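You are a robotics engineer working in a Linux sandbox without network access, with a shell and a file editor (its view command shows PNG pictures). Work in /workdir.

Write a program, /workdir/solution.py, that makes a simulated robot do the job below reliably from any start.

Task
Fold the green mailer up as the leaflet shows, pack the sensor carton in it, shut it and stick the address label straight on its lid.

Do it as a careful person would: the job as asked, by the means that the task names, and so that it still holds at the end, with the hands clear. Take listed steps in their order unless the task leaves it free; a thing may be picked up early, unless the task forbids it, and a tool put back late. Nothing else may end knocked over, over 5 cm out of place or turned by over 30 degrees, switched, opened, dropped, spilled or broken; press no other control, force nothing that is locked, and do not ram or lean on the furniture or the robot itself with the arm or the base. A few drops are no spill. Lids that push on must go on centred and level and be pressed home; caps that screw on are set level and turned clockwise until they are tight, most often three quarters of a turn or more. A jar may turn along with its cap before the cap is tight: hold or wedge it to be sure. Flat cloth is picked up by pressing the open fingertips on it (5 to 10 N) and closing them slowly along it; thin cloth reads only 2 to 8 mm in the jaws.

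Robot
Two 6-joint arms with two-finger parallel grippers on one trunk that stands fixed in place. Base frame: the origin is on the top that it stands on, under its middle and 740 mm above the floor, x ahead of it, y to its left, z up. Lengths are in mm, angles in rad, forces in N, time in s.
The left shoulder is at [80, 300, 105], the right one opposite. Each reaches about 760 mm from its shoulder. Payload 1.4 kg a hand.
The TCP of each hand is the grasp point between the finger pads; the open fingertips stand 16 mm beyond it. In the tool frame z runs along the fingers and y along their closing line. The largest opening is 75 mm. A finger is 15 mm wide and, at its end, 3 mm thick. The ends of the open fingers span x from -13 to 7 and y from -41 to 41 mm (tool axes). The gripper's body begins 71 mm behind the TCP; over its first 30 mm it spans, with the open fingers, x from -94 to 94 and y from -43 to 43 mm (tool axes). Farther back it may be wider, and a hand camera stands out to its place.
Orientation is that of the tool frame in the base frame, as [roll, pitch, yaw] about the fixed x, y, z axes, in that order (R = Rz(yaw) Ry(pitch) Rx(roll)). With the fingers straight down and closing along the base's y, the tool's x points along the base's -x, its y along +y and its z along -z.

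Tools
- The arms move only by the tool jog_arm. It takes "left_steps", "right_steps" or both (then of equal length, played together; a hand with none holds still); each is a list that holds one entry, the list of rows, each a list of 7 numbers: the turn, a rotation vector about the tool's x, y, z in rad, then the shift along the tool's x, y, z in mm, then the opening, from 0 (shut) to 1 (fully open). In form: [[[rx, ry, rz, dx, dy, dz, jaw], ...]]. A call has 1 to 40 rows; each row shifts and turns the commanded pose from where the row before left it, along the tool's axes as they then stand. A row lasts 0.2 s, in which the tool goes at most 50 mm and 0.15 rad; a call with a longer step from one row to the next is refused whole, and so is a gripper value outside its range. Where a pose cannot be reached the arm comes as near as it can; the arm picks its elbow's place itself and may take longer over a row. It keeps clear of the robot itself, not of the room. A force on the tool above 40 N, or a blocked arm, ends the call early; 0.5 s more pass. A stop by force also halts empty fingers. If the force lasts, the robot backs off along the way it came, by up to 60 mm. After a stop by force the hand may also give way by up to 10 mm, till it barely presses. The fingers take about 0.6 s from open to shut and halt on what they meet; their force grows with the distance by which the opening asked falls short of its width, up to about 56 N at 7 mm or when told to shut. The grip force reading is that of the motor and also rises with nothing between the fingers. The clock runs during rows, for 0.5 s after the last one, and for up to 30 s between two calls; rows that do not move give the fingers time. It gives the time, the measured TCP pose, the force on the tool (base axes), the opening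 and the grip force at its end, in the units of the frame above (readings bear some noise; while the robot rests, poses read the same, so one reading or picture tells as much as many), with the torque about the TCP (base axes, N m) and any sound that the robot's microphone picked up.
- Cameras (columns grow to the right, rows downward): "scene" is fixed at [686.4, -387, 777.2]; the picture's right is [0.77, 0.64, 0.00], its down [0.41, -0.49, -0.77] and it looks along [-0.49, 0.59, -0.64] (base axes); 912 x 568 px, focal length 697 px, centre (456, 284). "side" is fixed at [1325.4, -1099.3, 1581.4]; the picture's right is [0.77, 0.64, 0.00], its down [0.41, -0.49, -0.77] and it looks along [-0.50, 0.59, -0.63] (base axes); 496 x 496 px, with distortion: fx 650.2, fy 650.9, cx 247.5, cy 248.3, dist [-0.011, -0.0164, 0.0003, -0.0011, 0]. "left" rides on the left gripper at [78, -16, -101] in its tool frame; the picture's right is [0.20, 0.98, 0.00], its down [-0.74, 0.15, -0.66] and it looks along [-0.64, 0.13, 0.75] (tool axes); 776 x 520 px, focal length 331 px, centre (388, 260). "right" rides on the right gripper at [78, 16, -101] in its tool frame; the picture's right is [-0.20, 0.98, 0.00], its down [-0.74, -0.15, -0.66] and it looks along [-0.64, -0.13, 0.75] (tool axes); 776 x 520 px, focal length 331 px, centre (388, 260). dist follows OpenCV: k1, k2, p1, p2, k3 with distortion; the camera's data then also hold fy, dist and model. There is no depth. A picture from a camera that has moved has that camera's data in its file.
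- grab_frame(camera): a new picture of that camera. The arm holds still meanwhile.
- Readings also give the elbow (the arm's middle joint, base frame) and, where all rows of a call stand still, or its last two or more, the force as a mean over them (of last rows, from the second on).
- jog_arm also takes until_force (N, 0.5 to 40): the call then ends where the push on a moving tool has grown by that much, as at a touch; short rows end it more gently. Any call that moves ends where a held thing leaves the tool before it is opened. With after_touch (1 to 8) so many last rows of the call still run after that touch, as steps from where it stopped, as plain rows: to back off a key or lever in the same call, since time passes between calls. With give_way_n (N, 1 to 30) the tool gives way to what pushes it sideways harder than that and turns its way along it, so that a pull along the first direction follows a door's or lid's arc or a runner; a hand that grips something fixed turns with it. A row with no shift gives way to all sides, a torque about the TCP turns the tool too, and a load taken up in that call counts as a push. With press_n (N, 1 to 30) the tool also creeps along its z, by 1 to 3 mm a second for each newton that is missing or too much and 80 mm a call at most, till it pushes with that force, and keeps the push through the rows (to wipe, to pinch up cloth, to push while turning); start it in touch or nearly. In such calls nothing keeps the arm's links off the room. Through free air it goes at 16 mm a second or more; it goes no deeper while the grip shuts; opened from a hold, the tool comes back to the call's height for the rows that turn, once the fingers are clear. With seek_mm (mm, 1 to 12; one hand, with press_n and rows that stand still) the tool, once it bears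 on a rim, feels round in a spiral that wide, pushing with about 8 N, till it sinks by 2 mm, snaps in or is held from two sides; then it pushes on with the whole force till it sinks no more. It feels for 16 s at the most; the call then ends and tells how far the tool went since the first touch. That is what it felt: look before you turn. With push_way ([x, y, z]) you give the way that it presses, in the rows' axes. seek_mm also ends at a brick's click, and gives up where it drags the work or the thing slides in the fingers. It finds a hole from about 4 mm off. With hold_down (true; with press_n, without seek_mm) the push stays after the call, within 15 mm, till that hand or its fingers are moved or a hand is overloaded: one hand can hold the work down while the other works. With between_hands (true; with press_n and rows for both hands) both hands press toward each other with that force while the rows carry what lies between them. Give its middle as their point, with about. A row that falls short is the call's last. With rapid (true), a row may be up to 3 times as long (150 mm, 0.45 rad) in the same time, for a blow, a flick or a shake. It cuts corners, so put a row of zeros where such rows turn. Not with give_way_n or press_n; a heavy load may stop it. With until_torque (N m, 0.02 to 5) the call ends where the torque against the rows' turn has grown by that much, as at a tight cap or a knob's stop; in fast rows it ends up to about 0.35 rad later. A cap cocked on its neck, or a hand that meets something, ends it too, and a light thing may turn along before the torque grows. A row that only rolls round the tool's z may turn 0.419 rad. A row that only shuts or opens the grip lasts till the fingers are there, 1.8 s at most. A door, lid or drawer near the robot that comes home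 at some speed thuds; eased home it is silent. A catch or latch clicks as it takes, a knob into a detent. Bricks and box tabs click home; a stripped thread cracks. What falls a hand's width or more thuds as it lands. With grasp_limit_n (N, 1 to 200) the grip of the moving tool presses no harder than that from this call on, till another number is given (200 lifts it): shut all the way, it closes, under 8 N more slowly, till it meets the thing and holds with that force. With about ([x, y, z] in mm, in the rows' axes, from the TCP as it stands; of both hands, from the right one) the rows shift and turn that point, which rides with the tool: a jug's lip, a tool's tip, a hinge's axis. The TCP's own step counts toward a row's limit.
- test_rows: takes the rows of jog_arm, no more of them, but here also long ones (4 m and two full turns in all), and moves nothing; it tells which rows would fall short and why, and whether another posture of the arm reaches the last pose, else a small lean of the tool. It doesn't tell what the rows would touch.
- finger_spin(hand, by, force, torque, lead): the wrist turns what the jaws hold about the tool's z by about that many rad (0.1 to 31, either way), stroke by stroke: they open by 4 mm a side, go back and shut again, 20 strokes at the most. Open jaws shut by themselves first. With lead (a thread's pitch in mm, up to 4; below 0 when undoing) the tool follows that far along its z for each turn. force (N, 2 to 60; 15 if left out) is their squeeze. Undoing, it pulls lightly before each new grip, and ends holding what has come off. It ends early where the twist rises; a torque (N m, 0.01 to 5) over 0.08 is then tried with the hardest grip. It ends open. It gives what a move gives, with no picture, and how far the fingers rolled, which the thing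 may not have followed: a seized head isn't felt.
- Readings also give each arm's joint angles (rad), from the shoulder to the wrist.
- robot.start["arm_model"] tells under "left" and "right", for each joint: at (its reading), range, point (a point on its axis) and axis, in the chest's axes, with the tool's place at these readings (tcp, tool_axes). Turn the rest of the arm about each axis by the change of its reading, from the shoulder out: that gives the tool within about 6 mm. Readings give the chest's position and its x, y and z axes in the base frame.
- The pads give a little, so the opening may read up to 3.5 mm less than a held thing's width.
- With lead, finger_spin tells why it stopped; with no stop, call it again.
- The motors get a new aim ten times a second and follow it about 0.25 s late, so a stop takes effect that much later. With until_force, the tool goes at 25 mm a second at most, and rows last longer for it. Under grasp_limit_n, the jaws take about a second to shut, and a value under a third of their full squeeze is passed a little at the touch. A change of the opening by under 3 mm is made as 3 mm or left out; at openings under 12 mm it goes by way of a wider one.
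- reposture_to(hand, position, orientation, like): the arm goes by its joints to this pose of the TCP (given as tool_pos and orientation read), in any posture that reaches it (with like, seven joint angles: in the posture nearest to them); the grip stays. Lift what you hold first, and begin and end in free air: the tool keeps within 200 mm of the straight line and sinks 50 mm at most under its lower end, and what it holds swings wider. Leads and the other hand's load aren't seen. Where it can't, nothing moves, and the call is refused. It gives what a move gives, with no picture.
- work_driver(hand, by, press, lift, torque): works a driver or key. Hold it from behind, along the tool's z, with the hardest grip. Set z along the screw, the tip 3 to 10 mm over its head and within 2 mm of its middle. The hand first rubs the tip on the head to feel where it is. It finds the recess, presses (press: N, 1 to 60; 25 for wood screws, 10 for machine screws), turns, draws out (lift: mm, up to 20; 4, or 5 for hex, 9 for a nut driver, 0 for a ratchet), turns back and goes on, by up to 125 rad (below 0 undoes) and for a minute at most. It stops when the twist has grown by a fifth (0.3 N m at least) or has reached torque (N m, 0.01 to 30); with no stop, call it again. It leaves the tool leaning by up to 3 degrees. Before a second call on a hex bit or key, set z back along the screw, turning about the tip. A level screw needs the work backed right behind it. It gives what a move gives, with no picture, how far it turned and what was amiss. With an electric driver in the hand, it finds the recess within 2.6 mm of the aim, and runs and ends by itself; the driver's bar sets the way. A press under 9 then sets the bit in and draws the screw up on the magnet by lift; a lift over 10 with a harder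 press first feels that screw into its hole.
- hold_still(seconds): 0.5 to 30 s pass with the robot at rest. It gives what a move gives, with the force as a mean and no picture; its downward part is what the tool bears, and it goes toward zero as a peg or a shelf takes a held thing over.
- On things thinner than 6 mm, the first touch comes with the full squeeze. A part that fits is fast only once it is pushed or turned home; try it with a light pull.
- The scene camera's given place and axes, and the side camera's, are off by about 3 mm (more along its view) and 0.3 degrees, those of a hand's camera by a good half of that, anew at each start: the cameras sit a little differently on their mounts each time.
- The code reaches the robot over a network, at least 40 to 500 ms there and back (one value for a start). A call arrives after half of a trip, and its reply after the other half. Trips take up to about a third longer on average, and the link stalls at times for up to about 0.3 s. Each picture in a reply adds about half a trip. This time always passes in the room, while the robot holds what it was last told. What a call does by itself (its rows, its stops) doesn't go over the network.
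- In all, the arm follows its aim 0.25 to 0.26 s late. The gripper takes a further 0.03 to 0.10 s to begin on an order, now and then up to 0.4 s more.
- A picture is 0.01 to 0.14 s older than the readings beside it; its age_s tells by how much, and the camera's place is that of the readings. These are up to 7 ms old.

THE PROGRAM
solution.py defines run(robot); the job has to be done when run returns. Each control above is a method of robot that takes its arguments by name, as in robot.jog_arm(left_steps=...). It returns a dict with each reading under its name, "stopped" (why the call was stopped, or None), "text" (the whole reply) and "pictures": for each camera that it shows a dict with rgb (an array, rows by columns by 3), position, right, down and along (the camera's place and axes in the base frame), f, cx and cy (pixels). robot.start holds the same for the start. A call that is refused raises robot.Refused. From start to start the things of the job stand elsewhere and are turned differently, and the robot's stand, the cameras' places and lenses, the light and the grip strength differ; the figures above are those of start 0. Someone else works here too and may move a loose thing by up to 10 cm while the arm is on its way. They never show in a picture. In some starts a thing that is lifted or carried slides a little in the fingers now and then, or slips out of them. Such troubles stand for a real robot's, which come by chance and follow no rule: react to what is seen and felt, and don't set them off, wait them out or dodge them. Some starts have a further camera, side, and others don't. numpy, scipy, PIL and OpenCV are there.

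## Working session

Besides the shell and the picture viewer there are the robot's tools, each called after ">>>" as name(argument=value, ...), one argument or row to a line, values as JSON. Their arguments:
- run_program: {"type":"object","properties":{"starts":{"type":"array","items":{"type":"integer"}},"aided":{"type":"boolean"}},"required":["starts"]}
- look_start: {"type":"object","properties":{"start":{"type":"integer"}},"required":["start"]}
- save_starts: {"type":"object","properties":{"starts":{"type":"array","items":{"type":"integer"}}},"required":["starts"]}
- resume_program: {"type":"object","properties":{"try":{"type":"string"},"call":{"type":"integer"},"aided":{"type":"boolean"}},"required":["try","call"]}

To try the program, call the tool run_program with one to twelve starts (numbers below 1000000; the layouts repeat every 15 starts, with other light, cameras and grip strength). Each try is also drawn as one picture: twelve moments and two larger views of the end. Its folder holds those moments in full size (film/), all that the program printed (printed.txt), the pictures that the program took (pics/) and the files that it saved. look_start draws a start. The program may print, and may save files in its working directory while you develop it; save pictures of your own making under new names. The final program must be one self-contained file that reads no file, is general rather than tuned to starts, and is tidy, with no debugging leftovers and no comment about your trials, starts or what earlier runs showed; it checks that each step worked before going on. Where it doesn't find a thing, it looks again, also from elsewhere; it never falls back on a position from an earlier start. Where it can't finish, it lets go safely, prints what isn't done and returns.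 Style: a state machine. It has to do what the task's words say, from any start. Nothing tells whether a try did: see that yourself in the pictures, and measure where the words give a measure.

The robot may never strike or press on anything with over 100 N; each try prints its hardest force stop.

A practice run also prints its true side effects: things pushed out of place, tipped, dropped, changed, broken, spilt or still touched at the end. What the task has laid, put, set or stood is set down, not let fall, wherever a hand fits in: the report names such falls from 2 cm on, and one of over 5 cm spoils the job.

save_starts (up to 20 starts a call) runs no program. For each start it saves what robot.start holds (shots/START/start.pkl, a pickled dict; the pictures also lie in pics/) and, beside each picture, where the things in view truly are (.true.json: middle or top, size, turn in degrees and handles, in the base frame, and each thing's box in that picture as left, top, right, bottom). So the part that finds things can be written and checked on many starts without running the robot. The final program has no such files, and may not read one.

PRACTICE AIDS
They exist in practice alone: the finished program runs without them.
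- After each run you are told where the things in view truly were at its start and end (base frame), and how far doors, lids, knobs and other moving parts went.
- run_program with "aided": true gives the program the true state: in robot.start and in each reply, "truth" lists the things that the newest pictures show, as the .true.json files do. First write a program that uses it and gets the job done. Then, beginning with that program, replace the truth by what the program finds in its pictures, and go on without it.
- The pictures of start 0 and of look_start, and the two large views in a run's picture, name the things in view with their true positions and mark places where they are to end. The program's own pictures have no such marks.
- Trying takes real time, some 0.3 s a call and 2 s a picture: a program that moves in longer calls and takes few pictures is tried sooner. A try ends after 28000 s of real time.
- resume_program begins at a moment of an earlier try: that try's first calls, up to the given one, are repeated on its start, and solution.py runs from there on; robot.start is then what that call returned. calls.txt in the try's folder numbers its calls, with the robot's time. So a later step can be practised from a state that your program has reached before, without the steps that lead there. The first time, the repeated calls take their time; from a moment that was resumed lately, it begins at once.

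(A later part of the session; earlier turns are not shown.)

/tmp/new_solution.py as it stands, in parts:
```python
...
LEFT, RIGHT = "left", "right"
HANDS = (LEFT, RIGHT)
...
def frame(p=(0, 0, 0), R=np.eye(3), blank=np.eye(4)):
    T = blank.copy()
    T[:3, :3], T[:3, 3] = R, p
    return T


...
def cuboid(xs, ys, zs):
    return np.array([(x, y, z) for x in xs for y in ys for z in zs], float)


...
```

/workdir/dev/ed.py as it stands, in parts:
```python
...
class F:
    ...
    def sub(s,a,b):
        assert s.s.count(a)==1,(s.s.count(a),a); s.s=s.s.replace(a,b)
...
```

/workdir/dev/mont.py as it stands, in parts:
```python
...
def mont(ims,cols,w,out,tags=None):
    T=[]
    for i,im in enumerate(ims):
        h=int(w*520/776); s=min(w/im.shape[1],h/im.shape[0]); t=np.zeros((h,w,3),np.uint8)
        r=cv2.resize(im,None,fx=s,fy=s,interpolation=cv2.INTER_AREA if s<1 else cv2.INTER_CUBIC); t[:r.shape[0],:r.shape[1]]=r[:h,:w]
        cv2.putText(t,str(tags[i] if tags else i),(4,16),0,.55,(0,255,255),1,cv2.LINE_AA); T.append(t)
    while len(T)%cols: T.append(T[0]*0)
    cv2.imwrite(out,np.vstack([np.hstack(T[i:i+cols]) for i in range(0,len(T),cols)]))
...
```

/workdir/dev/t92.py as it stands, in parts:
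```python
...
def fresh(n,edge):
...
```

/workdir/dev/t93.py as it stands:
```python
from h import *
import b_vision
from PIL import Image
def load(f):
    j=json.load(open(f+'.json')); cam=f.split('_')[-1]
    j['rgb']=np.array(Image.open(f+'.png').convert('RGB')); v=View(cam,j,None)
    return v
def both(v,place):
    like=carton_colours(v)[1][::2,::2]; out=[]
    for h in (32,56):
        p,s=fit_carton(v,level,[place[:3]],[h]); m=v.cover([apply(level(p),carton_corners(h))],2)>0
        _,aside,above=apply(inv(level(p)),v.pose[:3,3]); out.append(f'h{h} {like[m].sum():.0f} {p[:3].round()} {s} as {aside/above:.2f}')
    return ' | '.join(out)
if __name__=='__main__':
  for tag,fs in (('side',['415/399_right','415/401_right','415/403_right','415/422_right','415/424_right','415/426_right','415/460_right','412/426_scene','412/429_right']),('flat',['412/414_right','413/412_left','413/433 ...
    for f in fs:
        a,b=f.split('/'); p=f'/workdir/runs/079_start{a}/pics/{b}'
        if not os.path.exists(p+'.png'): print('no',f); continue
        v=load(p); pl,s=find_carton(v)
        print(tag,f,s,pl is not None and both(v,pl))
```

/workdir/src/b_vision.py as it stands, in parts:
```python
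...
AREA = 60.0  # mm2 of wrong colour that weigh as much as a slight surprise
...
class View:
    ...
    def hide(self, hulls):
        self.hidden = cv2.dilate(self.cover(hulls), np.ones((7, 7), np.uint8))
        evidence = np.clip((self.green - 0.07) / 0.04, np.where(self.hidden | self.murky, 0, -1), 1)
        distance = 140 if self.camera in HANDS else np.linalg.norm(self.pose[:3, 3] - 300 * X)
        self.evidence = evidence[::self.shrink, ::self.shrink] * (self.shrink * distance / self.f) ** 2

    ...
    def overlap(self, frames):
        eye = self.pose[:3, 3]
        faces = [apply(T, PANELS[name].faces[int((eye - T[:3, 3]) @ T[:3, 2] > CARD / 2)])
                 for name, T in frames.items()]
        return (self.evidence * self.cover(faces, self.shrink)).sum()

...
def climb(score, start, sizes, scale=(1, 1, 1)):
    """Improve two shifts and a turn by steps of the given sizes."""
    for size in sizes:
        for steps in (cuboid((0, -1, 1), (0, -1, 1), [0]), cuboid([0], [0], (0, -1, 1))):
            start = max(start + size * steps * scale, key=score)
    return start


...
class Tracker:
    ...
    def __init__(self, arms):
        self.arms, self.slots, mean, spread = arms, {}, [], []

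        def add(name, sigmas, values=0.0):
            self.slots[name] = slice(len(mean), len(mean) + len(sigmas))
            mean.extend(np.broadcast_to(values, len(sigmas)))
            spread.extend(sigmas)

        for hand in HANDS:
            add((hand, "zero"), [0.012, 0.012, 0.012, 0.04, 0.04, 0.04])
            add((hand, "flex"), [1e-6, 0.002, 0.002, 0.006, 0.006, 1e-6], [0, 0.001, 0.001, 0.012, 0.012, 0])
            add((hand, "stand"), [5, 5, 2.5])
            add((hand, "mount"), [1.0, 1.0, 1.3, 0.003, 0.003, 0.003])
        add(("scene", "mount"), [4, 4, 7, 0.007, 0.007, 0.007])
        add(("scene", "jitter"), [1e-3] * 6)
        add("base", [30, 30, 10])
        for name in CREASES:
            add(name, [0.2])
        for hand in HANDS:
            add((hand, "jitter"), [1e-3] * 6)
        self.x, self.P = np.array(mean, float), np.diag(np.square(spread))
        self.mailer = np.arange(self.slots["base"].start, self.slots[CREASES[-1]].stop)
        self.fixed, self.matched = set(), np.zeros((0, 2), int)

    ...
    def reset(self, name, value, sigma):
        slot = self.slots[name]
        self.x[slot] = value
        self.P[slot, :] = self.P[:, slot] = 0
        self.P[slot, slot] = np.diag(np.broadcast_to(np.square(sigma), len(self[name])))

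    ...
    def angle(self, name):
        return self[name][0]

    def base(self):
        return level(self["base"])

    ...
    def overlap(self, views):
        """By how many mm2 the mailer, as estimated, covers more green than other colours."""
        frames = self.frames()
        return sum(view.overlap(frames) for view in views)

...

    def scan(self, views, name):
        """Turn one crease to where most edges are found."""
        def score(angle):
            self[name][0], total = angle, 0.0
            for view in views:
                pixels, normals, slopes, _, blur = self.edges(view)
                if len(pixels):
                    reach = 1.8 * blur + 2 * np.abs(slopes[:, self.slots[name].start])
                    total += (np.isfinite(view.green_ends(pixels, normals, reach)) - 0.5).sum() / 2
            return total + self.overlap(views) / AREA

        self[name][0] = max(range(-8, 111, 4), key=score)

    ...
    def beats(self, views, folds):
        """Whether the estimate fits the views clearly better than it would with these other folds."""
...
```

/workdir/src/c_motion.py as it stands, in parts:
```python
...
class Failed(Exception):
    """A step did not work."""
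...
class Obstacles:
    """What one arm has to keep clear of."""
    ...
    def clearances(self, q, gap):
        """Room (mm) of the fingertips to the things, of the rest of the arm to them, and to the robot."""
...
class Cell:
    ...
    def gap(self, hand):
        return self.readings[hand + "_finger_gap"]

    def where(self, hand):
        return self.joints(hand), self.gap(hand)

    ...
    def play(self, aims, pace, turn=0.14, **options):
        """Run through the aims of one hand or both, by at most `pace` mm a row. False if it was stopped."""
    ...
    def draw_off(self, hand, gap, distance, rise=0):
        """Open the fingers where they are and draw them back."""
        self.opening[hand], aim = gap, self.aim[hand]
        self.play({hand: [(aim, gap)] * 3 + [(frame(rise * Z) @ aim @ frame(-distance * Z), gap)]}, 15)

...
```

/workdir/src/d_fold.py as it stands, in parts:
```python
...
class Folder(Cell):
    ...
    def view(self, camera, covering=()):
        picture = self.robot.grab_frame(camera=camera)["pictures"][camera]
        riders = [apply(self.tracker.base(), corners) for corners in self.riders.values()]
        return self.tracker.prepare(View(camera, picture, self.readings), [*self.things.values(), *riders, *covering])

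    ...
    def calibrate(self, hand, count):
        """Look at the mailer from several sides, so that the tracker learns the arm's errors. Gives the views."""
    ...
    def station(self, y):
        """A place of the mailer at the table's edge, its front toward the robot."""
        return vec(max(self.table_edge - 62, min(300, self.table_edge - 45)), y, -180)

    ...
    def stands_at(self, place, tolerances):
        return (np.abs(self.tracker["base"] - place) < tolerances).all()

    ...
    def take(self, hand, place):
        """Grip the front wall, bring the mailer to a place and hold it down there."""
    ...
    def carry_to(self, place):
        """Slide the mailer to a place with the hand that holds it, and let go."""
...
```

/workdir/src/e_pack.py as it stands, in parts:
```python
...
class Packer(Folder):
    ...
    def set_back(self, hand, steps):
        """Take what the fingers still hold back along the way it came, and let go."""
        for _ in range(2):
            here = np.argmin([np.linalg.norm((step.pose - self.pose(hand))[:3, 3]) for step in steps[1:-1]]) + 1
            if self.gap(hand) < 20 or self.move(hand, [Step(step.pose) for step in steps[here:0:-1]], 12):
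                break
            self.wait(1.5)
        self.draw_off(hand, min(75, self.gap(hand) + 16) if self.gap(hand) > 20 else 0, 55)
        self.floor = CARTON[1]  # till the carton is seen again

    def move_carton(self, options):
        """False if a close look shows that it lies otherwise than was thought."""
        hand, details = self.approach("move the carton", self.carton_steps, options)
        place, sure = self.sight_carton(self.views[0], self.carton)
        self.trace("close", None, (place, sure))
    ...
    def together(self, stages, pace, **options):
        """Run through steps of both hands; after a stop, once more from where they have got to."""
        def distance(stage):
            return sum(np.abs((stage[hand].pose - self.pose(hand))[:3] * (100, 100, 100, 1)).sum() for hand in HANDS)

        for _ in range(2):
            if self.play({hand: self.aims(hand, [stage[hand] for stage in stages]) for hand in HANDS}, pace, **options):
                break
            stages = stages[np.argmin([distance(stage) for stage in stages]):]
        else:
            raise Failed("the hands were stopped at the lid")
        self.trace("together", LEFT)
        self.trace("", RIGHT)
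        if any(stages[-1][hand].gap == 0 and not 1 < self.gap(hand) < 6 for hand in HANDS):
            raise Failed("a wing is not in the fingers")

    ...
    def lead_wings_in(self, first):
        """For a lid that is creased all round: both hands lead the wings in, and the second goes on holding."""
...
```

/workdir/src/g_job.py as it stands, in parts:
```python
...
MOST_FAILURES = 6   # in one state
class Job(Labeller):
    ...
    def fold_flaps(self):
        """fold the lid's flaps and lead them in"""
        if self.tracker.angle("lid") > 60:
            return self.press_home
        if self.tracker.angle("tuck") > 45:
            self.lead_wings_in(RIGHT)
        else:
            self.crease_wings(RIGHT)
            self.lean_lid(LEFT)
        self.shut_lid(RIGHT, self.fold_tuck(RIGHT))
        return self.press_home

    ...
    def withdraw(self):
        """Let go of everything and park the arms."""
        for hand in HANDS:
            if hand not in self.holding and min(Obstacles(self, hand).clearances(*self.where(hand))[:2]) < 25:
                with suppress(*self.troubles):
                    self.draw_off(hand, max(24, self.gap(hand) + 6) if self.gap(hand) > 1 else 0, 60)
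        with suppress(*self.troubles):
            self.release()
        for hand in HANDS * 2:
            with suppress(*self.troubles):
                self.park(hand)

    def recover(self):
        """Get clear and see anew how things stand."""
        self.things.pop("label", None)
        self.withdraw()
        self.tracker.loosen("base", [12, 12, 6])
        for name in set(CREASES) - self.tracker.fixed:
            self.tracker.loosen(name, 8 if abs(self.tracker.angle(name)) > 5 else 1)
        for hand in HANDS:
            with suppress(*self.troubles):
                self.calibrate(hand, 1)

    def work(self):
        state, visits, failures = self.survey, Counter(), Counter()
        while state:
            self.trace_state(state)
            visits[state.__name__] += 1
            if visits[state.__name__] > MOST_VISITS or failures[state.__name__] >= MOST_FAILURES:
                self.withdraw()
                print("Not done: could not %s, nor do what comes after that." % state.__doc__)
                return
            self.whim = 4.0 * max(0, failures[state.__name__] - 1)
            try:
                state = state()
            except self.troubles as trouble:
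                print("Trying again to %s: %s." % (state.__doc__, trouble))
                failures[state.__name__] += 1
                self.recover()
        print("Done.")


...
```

View /workdir/v/m.png

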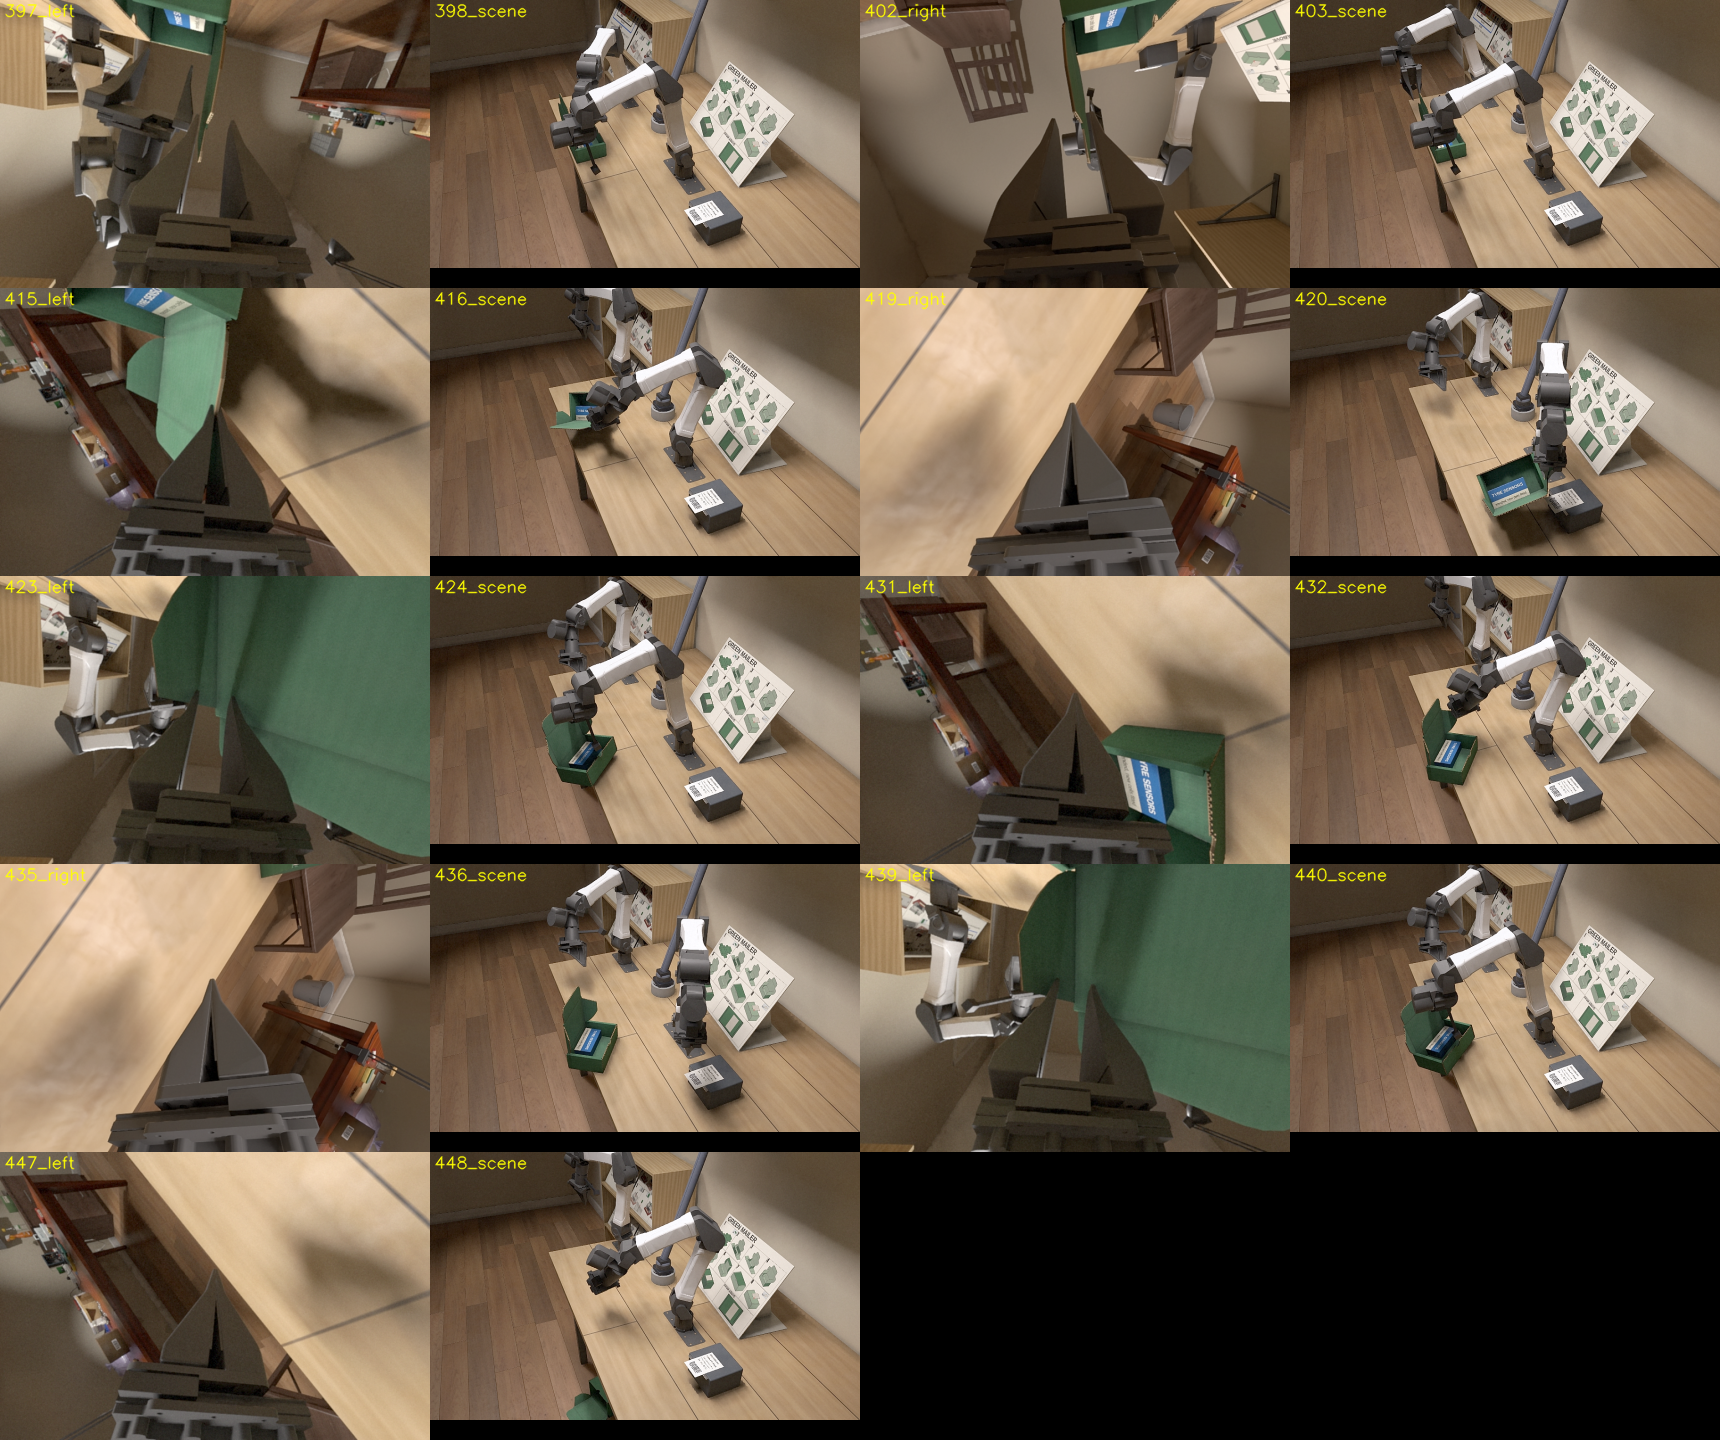

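```bash
cd /workdir/dev; python3 - 318 319 322 323 330 331 337 338 342 343 346 347 350 351 360 361 364 365 375 376 <<'P'
import sys,glob,cv2,numpy as np,mont
d='/workdir/runs/082_start429'; F=[glob.glob(f'{d}/pics/{n}_*.png')[0] for n in sys.argv[1:]]
mont.mont([np.clip(255*(cv2.imread(f)/255.)**(1/1.4),0,255).astype(np.uint8) for f in F],4,430,'/workdir/v/m.png',[f.split('/')[-1][:-4] for f in F])
P
sed -n 280,470p ../runs/082_start429/calls.txt | awk '{printf "%s:%s%s ", $1,int($2),substr($4,1,1)}'; sed -n '/def tip_over/,$p' ../src/d_fold.py
```

```text
280:598j 281:598j 282:600j 283:601t 284:605j 285:605g 286:605g 287:607t 288:612j 289:613j 290:614j 291:622h 292:625j 293:625g 294:625g 295:627t 296:632j 297:632g 298:632g 299:633t 300:638j 301:639j 302:640j 303:648h 304:651j 305:651g 306:651g 307:655j 308:657j 309:657t 310:664j 311:668j 312:668g 313:668g 314:672j 315:678j 316:683j 317:683g 318:683g 319:689j 320:692j 321:692g 322:693g 323:697j 324:703j 325:703g 326:703g 327:706j 328:707j 329:708j 330:709j 331:712j 332:718h 333:721j 334:723j 335:723g 336:723g 337:731j 338:740j 339:740g 340:740g 341:742j 342:743j 343:744j 344:745j 345:747j 346:748j 347:750j 348:750t 349:756j 350:756g 351:756g 352:758t 353:759j 354:760j 355:761j 356:762j 357:764j 358:766j 359:767j 360:770h 361:772j 362:773g 363:773g 364:775t 365:778j 366:778g 367:778g 368:781t 369:783j 370:785j 371:789j 372:791j 373:792j 374:794h 375:795j 376:796j 377:797j 378:801j 379:803j 380:805j 381:805j 382:807j 383:808j 384:810h 385:812j 386:812j 387:814j 388:818j 389:820j 390:821j 391:823j 392:824j 393:826h 394:827j 395:828j 396:829j 397:833j 398:835j 399:837j 400:839j 401:840j 402:841j 403:844h 404:845j 405:846j 406:847j 407:851j 408:853j 409:854j 410:857j 411:858j 412:858g 413:859g 414:859g 415:859g 416:863j 417:865j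 418:866t 419:872j 420:874j 421:876j 422:877t 423:880j 424:881r 425:888j 426:889r 427:893j 428:893g 429:894g 430:901j 431:904j 432:904g 433:904g 434:912j 435:912g 436:913g 437:916j 438:916j 439:918j 440:919j 441:921j 442:927h 443:930j 444:932j 445:932g 446:932g 447:939j 448:945j 449:945g 450:945g 451:948j 452:948j 453:950j 454:951j 455:955j 456:956j 457:958j 458:959t 459:963j 460:963g 461:963g 462:965t 463:972j 464:973j 465:974j 466:975j 467:978h 468:979j 469:981j 470:982j     def tip_over(self, side, top):
        self.release()
        rest = self.tracker.angle("front")

        def tipping(grip, angles):
            for angle in angles:
                frames = self.tipped(side, angle)
                step = self.grip_step("front", grip, frames, force=-5 * Z * min(1, angle / 15))
                step.point = apply(inv(step.pose), apply(frames["outer", side], (50, side * 135, 0)))
                yield step

        def steps_of(grip):
            return [*self.scoop_steps("front", grip, rest), *tipping(grip, (0, top / 2, top))]

        options = [(side * grip[0][1] / 8, hand, (grip,)) for hand, grip in product(HANDS, self.front_grips(26))]
        hand, (grip,) = self.approach("tip the mailer", steps_of, options)
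        self.scoop(hand, "front", grip, rest)
        self.move(hand, list(tipping(grip, np.linspace(0, top, 7))))
        self.trace("tipped", hand)
        self.wait(5)
        self.move(hand, list(tipping(grip, np.linspace(top, 0, 7))))
        self.trace("down", hand)
        self.expect({"front": 85, ("outer", side): 0.5 * top}, 7, 8)
        self.let_go(hand, "front", grip)
        self.look(hand)

    # The side is rolled up by the open hand: the upper fingertip leads the inner wall up, over and down
    # into the mailer, and the lower one comes to bear on the outer wall.

    def roll_step(self, side, hold, outer, curl, reach, pitch, gap, push):
        """The upper fingertip is on the inner wall, `reach` from its crease, and pushes it with `push` N."""
        along, first, last, flip = hold
        lean = np.interp(outer + curl, (45, 125), (first, last))
        frames = self.posed({("outer", side): outer, ("top", side): curl, ("inner", side): curl, "lid": -LID_BACK})
        fingers = vec(0, -side * cos(pitch), -sin(pitch)) * cos(lean) - X * sin(lean)
        closing = flip * vec(0, -side * sin(pitch), cos(pitch))
        R = self.tracker.base()[:3, :3] @ np.array([cross(closing, fingers), closing, fingers]).T
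        upper = TIP + flip * Y * (gap / 2 + np.interp(curl, (20, 60), (3, 0)))
        wall = frames["inner", side]
        pose = placed(apply(wall, (along, side * (153 + reach), -7 * sin(lean))), R, upper)
        touch = [(name, side) for name in ("outer", "top", "inner")]
        return Step(pose, gap, push * wall[:3, 2], upper, frames=frames, touch=touch)

    def roll_steps(self, side, hold, low, depth=45):
        rest, outward = self.tracker.angle(("outer", side)), self.tracker.base()[:3, 1] * side
        step = partial(self.roll_step, side, hold)
        if self.tracker.angle(("inner", side)) < 25:
            first = step(rest, 0, 42, low, 14, 0)
            under = frame(-9 * Z) @ first.pose
            lifting = [Step(frame(34 * outward) @ under, 14), Step(under, 14, touch=first.touch), first,
                       step(max(rest, 45), 3, 40, low, 20, 1.5), step(68, 8, 38, low, 45, 2),
                       step(90, 14, 37, low + 4, 66, 3), step(90, 30, 36, 48, 66, 4)]
        else:  # a side that has sprung back is curled: the lower fingertip stands it up
            first = step(90, 30, 54, 38, 75, 0)
            lifting = [Step(frame(55 * outward - 8 * Z) @ first.pose, 75, touch=first.touch), first]
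        return lifting + [step(90, 45, 34, 58, 56, 4), step(90, 60, 32, 70, 42, 3), step(90, 72, 33, 82, 32, 2),
                          step(90, 80, depth, 90, 29, 0)]

    def click_home(self, hand, squeeze):
        """A hard grip takes the tabs across the base to their slots; they sink in as a light one strokes down."""
        self.set_gap(hand, 0, grasp_limit_n=200)
        if self.readings[hand + "_gripper_force"] < 35:
            self.set_gap(hand, 0)
        self.trace("shut", hand)
        unloaded = self.aim[hand]
        if self.gap(hand) < 13:
            self.set_gap(hand, 0, grasp_limit_n=squeeze)
            self.bear(hand, -(3 + squeeze) * Z)
            self.trace("light", hand)
            self.play({hand: [(frame((3 - apply(self.pose(hand), TIP)[2]) * Z) @ self.aim[hand], 0)]}, 2)
            self.trace("down", hand)
            self.play({hand: [(frame((self.pose(hand) - unloaded)[2, 3] * Z) @ unloaded, 0)]}, 8)
        self.draw_off(hand, 29, 0)

    def roll_side(self, side):
        hand, clicks = WORKER[side], self.clicks + 2
        options = [(-abs(last - first) / 8 - low / 6, hand, ((along, first, last, flip), low))
                   for (along, last), first, flip, low
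                   in product(((27, 13), (22, 20), (17, 28)), (-10, 0, 10, 20), SIDES, (25, 35, 45))]
        hand, details = self.approach("roll up a side", partial(self.roll_steps, side), options)
        self.move(hand, self.roll_steps(side, *details), 8)
        for depth, squeeze in ((45, 4), (28, 4), (49, 9), (24, 14)):
            if self.clicks < clicks:
                step = self.roll_steps(side, *details, depth)[-1]
                self.move(hand, [step], 8)
                self.trim(hand, step)
                self.wait(2)
                self.trace("rolled", hand)
                self.click_home(hand, squeeze)
        self.draw_off(hand, 24, 75)
        self.play({hand: [(frame(self.tracker.base()[:3, 1] * side * 80) @ self.aim[hand], 24)]}, 20)
        locked, sprung = ({(name, side): angle for name, angle in state.items()} for state in (LOCKED, SPRUNG))
        self.expect(locked, 3, 3)
        if self.clicks >= clicks or self.tracker.beats([self.view(hand), self.view("scene")], sprung):
            self.tracker.fixed |= set(locked)
            self.look(hand)
        else:
            self.expect(sprung, 7, 0)
            raise Failed("the tabs of a side did not go home")
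```

View /workdir/v/m.png

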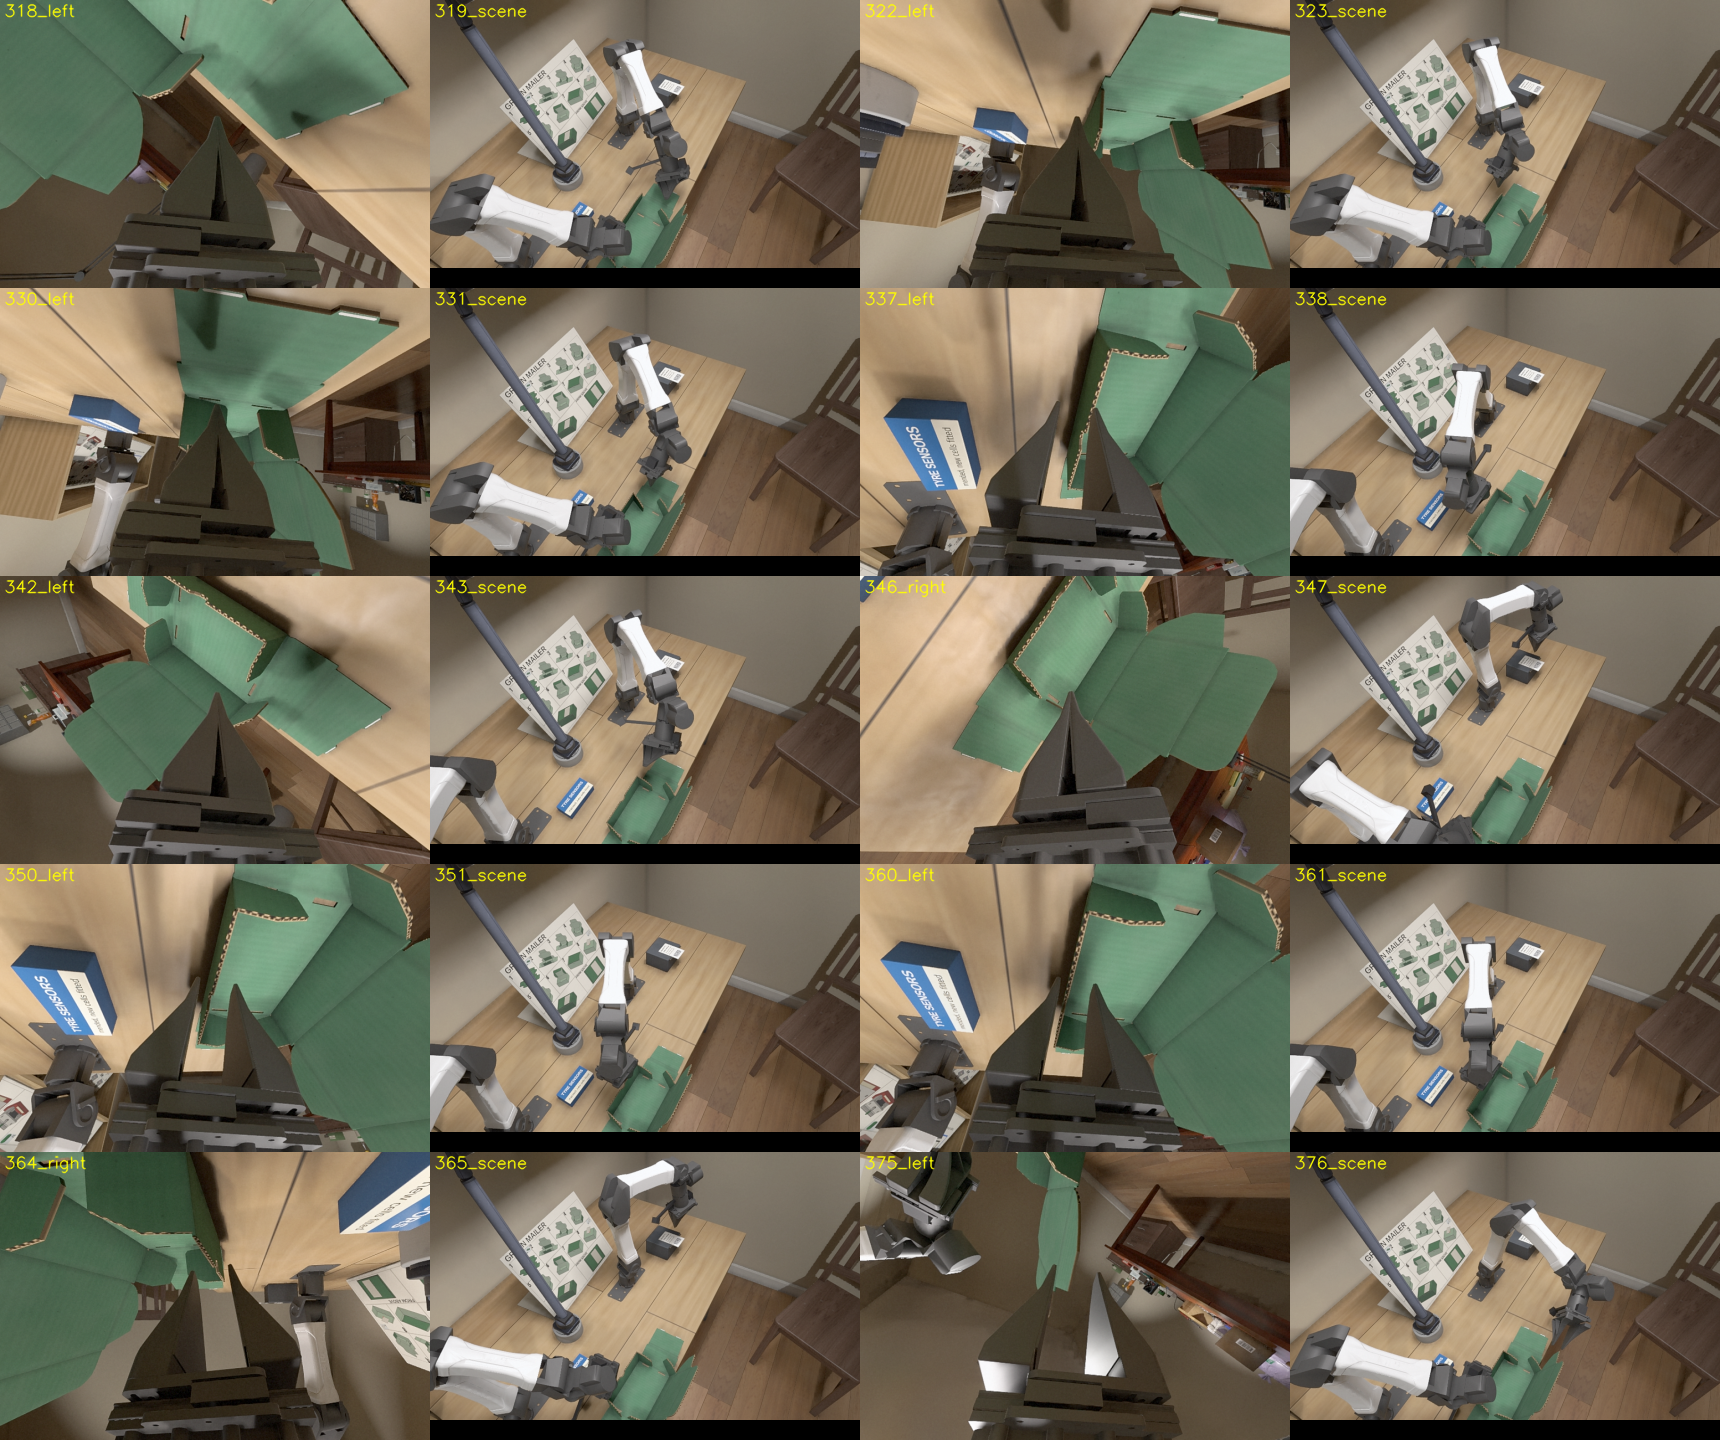

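```bash
cd /workdir/dev; python3 - 387 388 391 392 438 439 440 441 454 455 458 459 461 462 471 472 475 476 486 487 <<'P'
import sys,glob,cv2,numpy as np,mont
d='/workdir/runs/082_start429'; F=[glob.glob(f'{d}/pics/{n}_*.png')[0] for n in sys.argv[1:]]
mont.mont([np.clip(255*(cv2.imread(f)/255.)**(1/1.4),0,255).astype(np.uint8) for f in F],4,430,'/workdir/v/m.png',[f.split('/')[-1][:-4] for f in F])
P
grep -n -A32 'def fold_back' ../src/d_fold.py
```

```text
453:    def fold_back(self, hand, top):
454-        """Stand the back wall plumb, after bending it on to `top` if that is more."""
455-        rest, wing, held = self.tracker.angle("back"), WINGS[hand], min(top, 112)
456-
457-        def steps_of(grip, bend, last):
458-            steps = [*self.scoop_steps(wing, grip, bend), self.back_step(wing, grip, held, bend),
459-                     self.back_step(wing, grip, top, last)]
460-            steps[-1].beside = Step(PARKING[opposite(hand)]) if top > held else None
461-            return steps
462-
463-        def step(back, slack):
464-            moment = max(0, 32 + 2 * back - slack)
465-            push = min(np.interp(back, (70, 112, 125), (3, 8, 12)), max(4, moment / WALL / max(0.01, -cos(back))))
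466-            return self.back_step(wing, grip, back, np.interp(back, (held, 160), (bend, last)), push, moment)
467-
468-        grips = self.wing_grips(hand, (-60, -45, -30, -15, 15, 22, 30, 45, 60))
469-        options = [(-(bend - last) / 6, hand, (grip, bend + self.tracker.angle(wing), last))
470-                   for grip, bend, last in product(grips, (0, 12, 24), (0, -24, -36))]
471-        _, (grip, bend, last) = self.approach("fold the back wall", steps_of, options)
472-        self.scoop(hand, wing, grip, bend)
473-        self.move(hand, [step(back, 0 if top > held else 90) for back in np.linspace(rest, held, 8)[1:]])
474-        self.trace("held", hand)
475-        if top > held:
476-            self.expect({"back": held, "lid": -LID_BACK, wing: bend}, 6, 2)
477-            self.release()
478-            self.park(opposite(hand))
479-            self.trace("alone", hand)
480-            self.move(hand, [step(back, 0) for back in np.linspace(held, top, 6)[1:]])
481-            self.trace("over", hand)
482-            if not self.trim(hand, step(top, 0), np.eye(3)[2:]):  # a stop slackens the arm
483-                self.correction[hand] *= 0.6
484-                self.trace("slack", hand)
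485-                if not self.move(hand, [step(top, 0)], 8):
```

View /workdir/v/m.png

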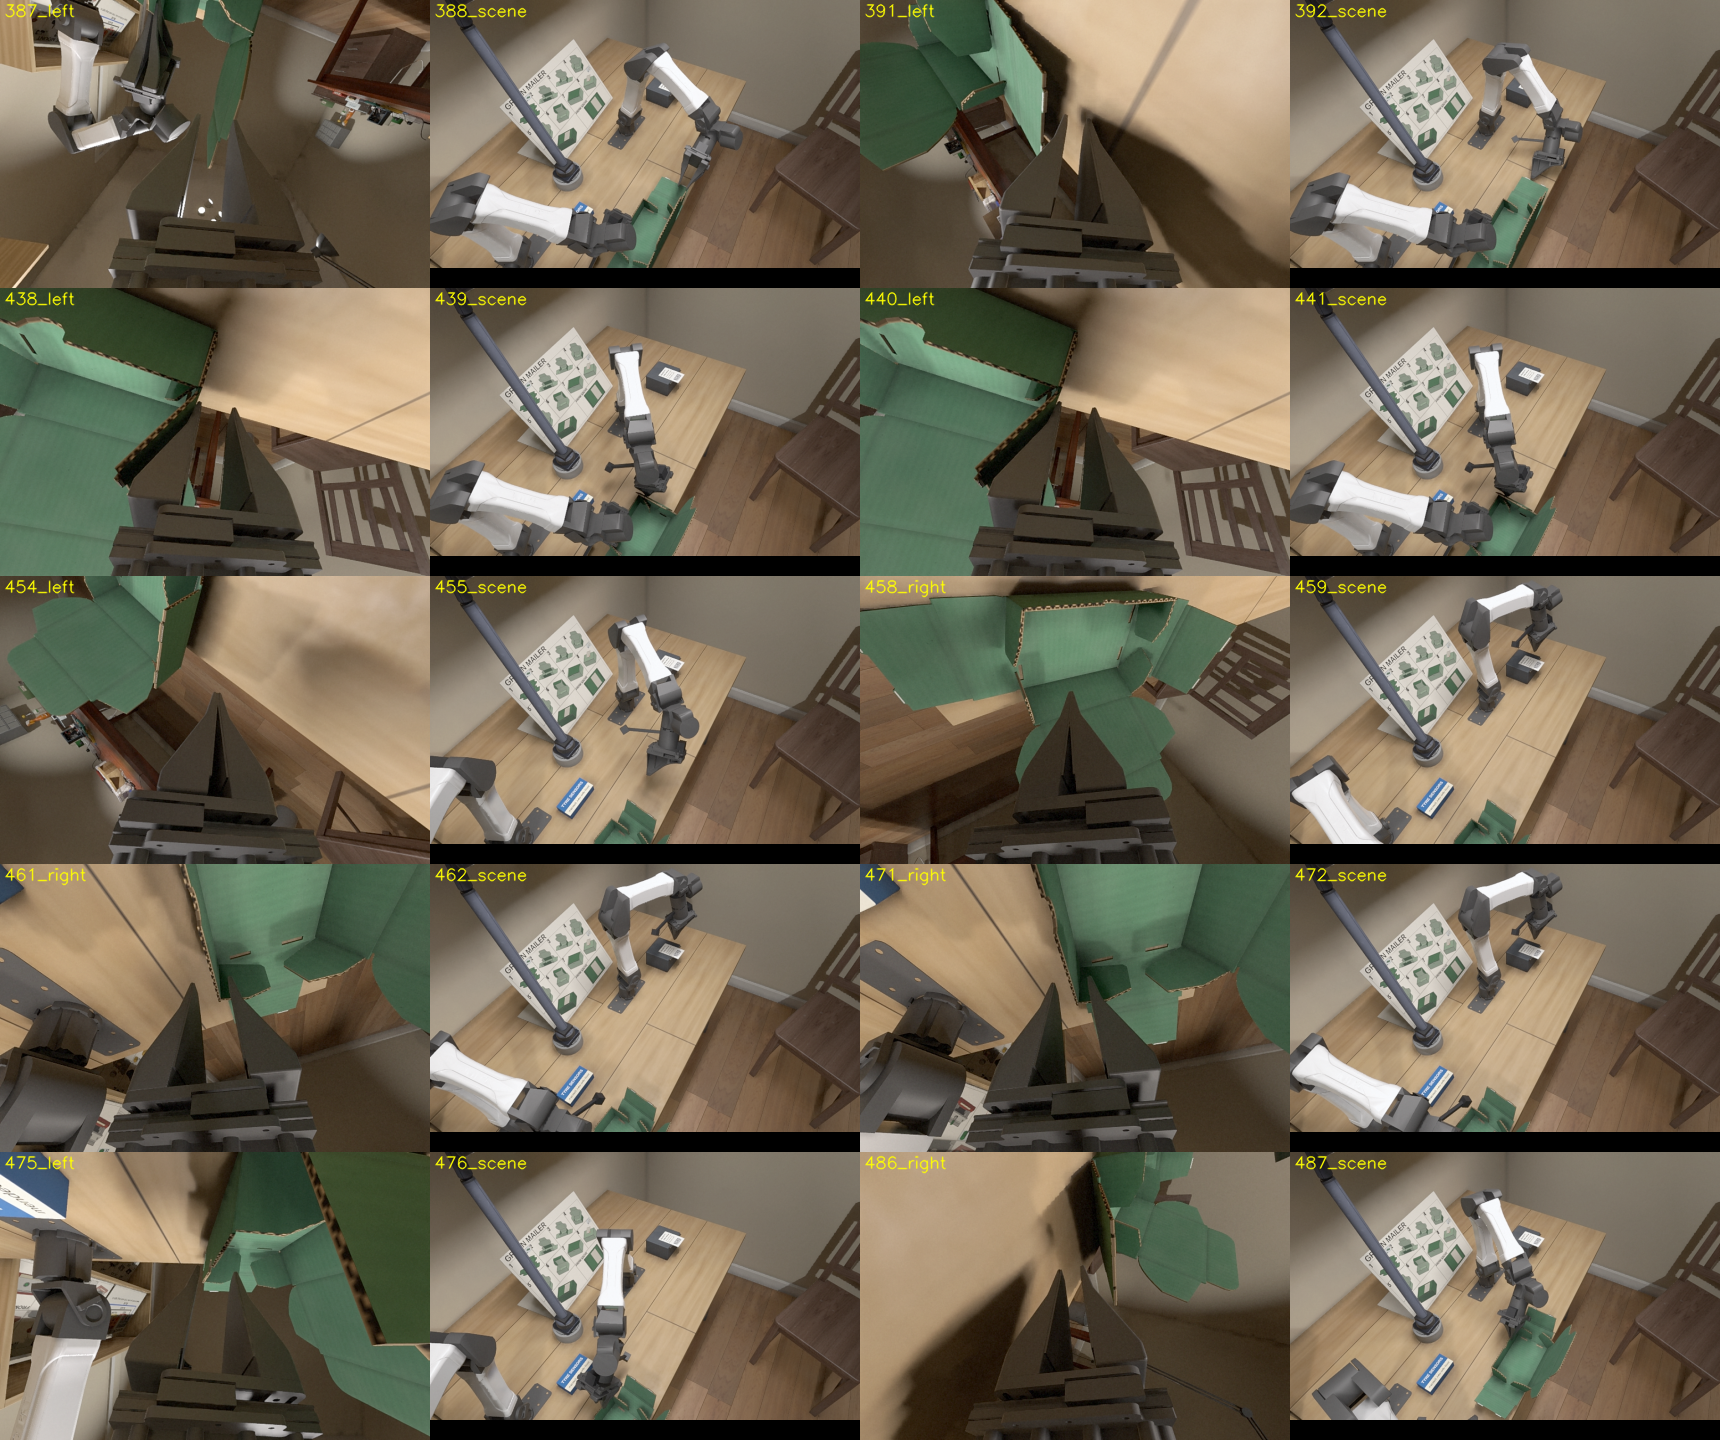

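```bash
cd /workdir/dev; export OMP_NUM_THREADS=1; cat > /tmp/e1.py <<'P'
from ed import *
with F('c_motion.py') as f:
    f.sub('''        """Open the fingers where they are and draw them back."""
''','''        """Open the fingers where they are and draw them back. False if that was stopped."""
''')
    f.sub("""        self.play({hand: [(aim, gap)] * 3 + [""","""        return self.play({hand: [(aim, gap)] * 3 + [""")
with F('d_fold.py') as f:
    f.sub("""        self.draw_off(hand, 24, 75)
        self.play({hand: [(frame(self.tracker.base()[:3, 1] * side * 80) @ self.aim[hand], 24)]}, 20)
""","""        away = frame(self.tracker.base()[:3, 1] * side * 80)
        free = self.draw_off(hand, 24, 75) and self.play({hand: [(away @ self.aim[hand], 24)]}, 20)
""")
    f.sub("""self.clicks >= clicks or self.tracker.beats(""","""self.clicks >= clicks or free and self.tracker.beats(""")
with F('e_pack.py') as f:
    f.sub("""            raise Failed("the hands were stopped at the lid")
""","""            raise Failed("the hands were stopped at the lid (%s)" % (self.readings["stopped"] or "out of reach"))
""")
with F('b_vision.py') as f:
    f.sub('''    def scan(self, views, name):
''','''    def relocate(self, views):
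        """Put the estimate wherever on the table it covers most green; False if it covers little."""
        def score(place):
            self["base"][:] = place
            return self.overlap(views)

        last = self["base"].copy()
        places = cuboid(range(120, 441, 40), range(-480, 481, 40), last[2] + np.arange(-60, 61, 20))
        place = climb(score, max(last, *places, key=score), (20, 10, 5), (1, 1, 0.5))
        found = score(place) > 30 * AREA
        self.reset("base", place if found else last, [20, 20, 12])
        return found

    def scan(self, views, name):
''')
with F('g_job.py') as f:
    f.sub("""            if hand not in self.holding and min(Obstacles(self, hand).clearances(*self.where(hand))[:2]) < 25:
""","""            gripping = self.gap(hand) > self.opening[hand] + 1
            near = min(Obstacles(self, hand).clearances(*self.where(hand))[:2]) < 25
            if hand not in self.holding and (gripping or near):
""")
    f.sub('''        """Get clear and see anew how things stand."""
''','''        """Get clear and see anew how things stand. False if the mailer is nowhere to be seen."""
''')
    f.sub("""        for hand in HANDS:
            with suppress(*self.troubles):
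                self.calibrate(hand, 1)
""","""        for _ in range(2):
            views = []
            for hand in HANDS:
                with suppress(*self.troubles):
                    views += self.calibrate(hand, 1)
            if views:
                break
            with suppress(*self.troubles):
                if not self.tracker.relocate(self.views[:-1] + [self.view("scene")]):
                    return False
        return True
""")
    f.sub("""                failures[state.__name__] += 1
                self.recover()
""","""                failures[state.__name__] += 1 if self.recover() or state == self.survey else MOST_FAILURES
""")
    f.sub("""        if self.tracker.angle("tuck") > 45:
            self.lead_wings_in(RIGHT)
""","""        if self.tracker.angle("lid") < 15 and not self.stands_at(self.station(-10), (35, 60, 20)):
            self.take(LEFT, self.station(0))
            self.carry_to(self.station(0))
        if self.tracker.angle("tuck") > 45:
            self.lead_wings_in(RIGHT)
""")
P
PYTHONPATH=.:$PYTHONPATH python3 /tmp/e1.py
cat > t100.py <<'P'
from t92 import *
from t93 import load
if sys.argv[1]=='a':
  for f in ('427/pics/436_scene','427/pics/432_scene','427/pics/448_scene','427/pics/394_scene'):
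    with contextlib.redirect_stdout(io.StringIO()): c=fresh(7,400)
    v=load('/workdir/runs/082_start'+f); v.hide([]); t0=time.time(); r=c.tracker.relocate([v]); print(f,r,c.tracker['base'],c.tracker.overlap([v])/AREA,round(time.time()-t0,1),flush=True)
for d,w in (((0,-25,-25),60),((0,-25,25),60),((-60,70,10),0),((0,250,-20),40),((10,-100,0),0),((-30,-25,-15),60),((25,45,15),0))[int(sys.argv[1]=='a')::2]:
    with contextlib.redirect_stdout(io.StringIO()) as o:
        c=fresh(7,400); c.tracker.reset('base',c.station(0)+d,1); c.tracker.reset(('wing',1),w,1)
        try: r=c.fold_flaps().__name__
        except Failed as e: r='FAILED '+str(e)
    print(d,w,[' '.join(l.split()[1:3]) for l in o.getvalue().split('\n') if l.strip().startswith('room')],r,flush=True)
P
(timeout 100 python3 t100.py a > /tmp/a.txt 2>&1 & timeout 100 python3 t100.py b > /tmp/b.txt 2>&1; wait); cat /tmp/a.txt /tmp/b.txt
```

```text
427/pics/436_scene True [ 360.   240.  -212.5] 291.10314709753806 1.6
427/pics/432_scene True [ 360.   240.  -212.5] 302.2593961000728 1.1
427/pics/448_scene False [ 338.    0. -180.] -390.5536744661176 1.1
427/pics/394_scene True [ 328.   -5. -180.] 178.3534859209636 1.1
(0, -25, 25) 60 ['1 take', '1 crease', '6 fold'] press_home
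(0, 250, -20) 40 [] FAILED found no room to take the mailer
(-30, -25, -15) 60 [] FAILED found no room to crease the wings
(0, -25, -25) 60 ['6 take', '1 crease', '6 fold'] press_home
(-60, 70, 10) 0 ['6 take', '1 crease', '6 fold'] press_home
(10, -100, 0) 0 ['1 take', '1 crease', '6 fold'] press_home
(25, 45, 15) 0 [] FAILED found no room to crease the wings
```

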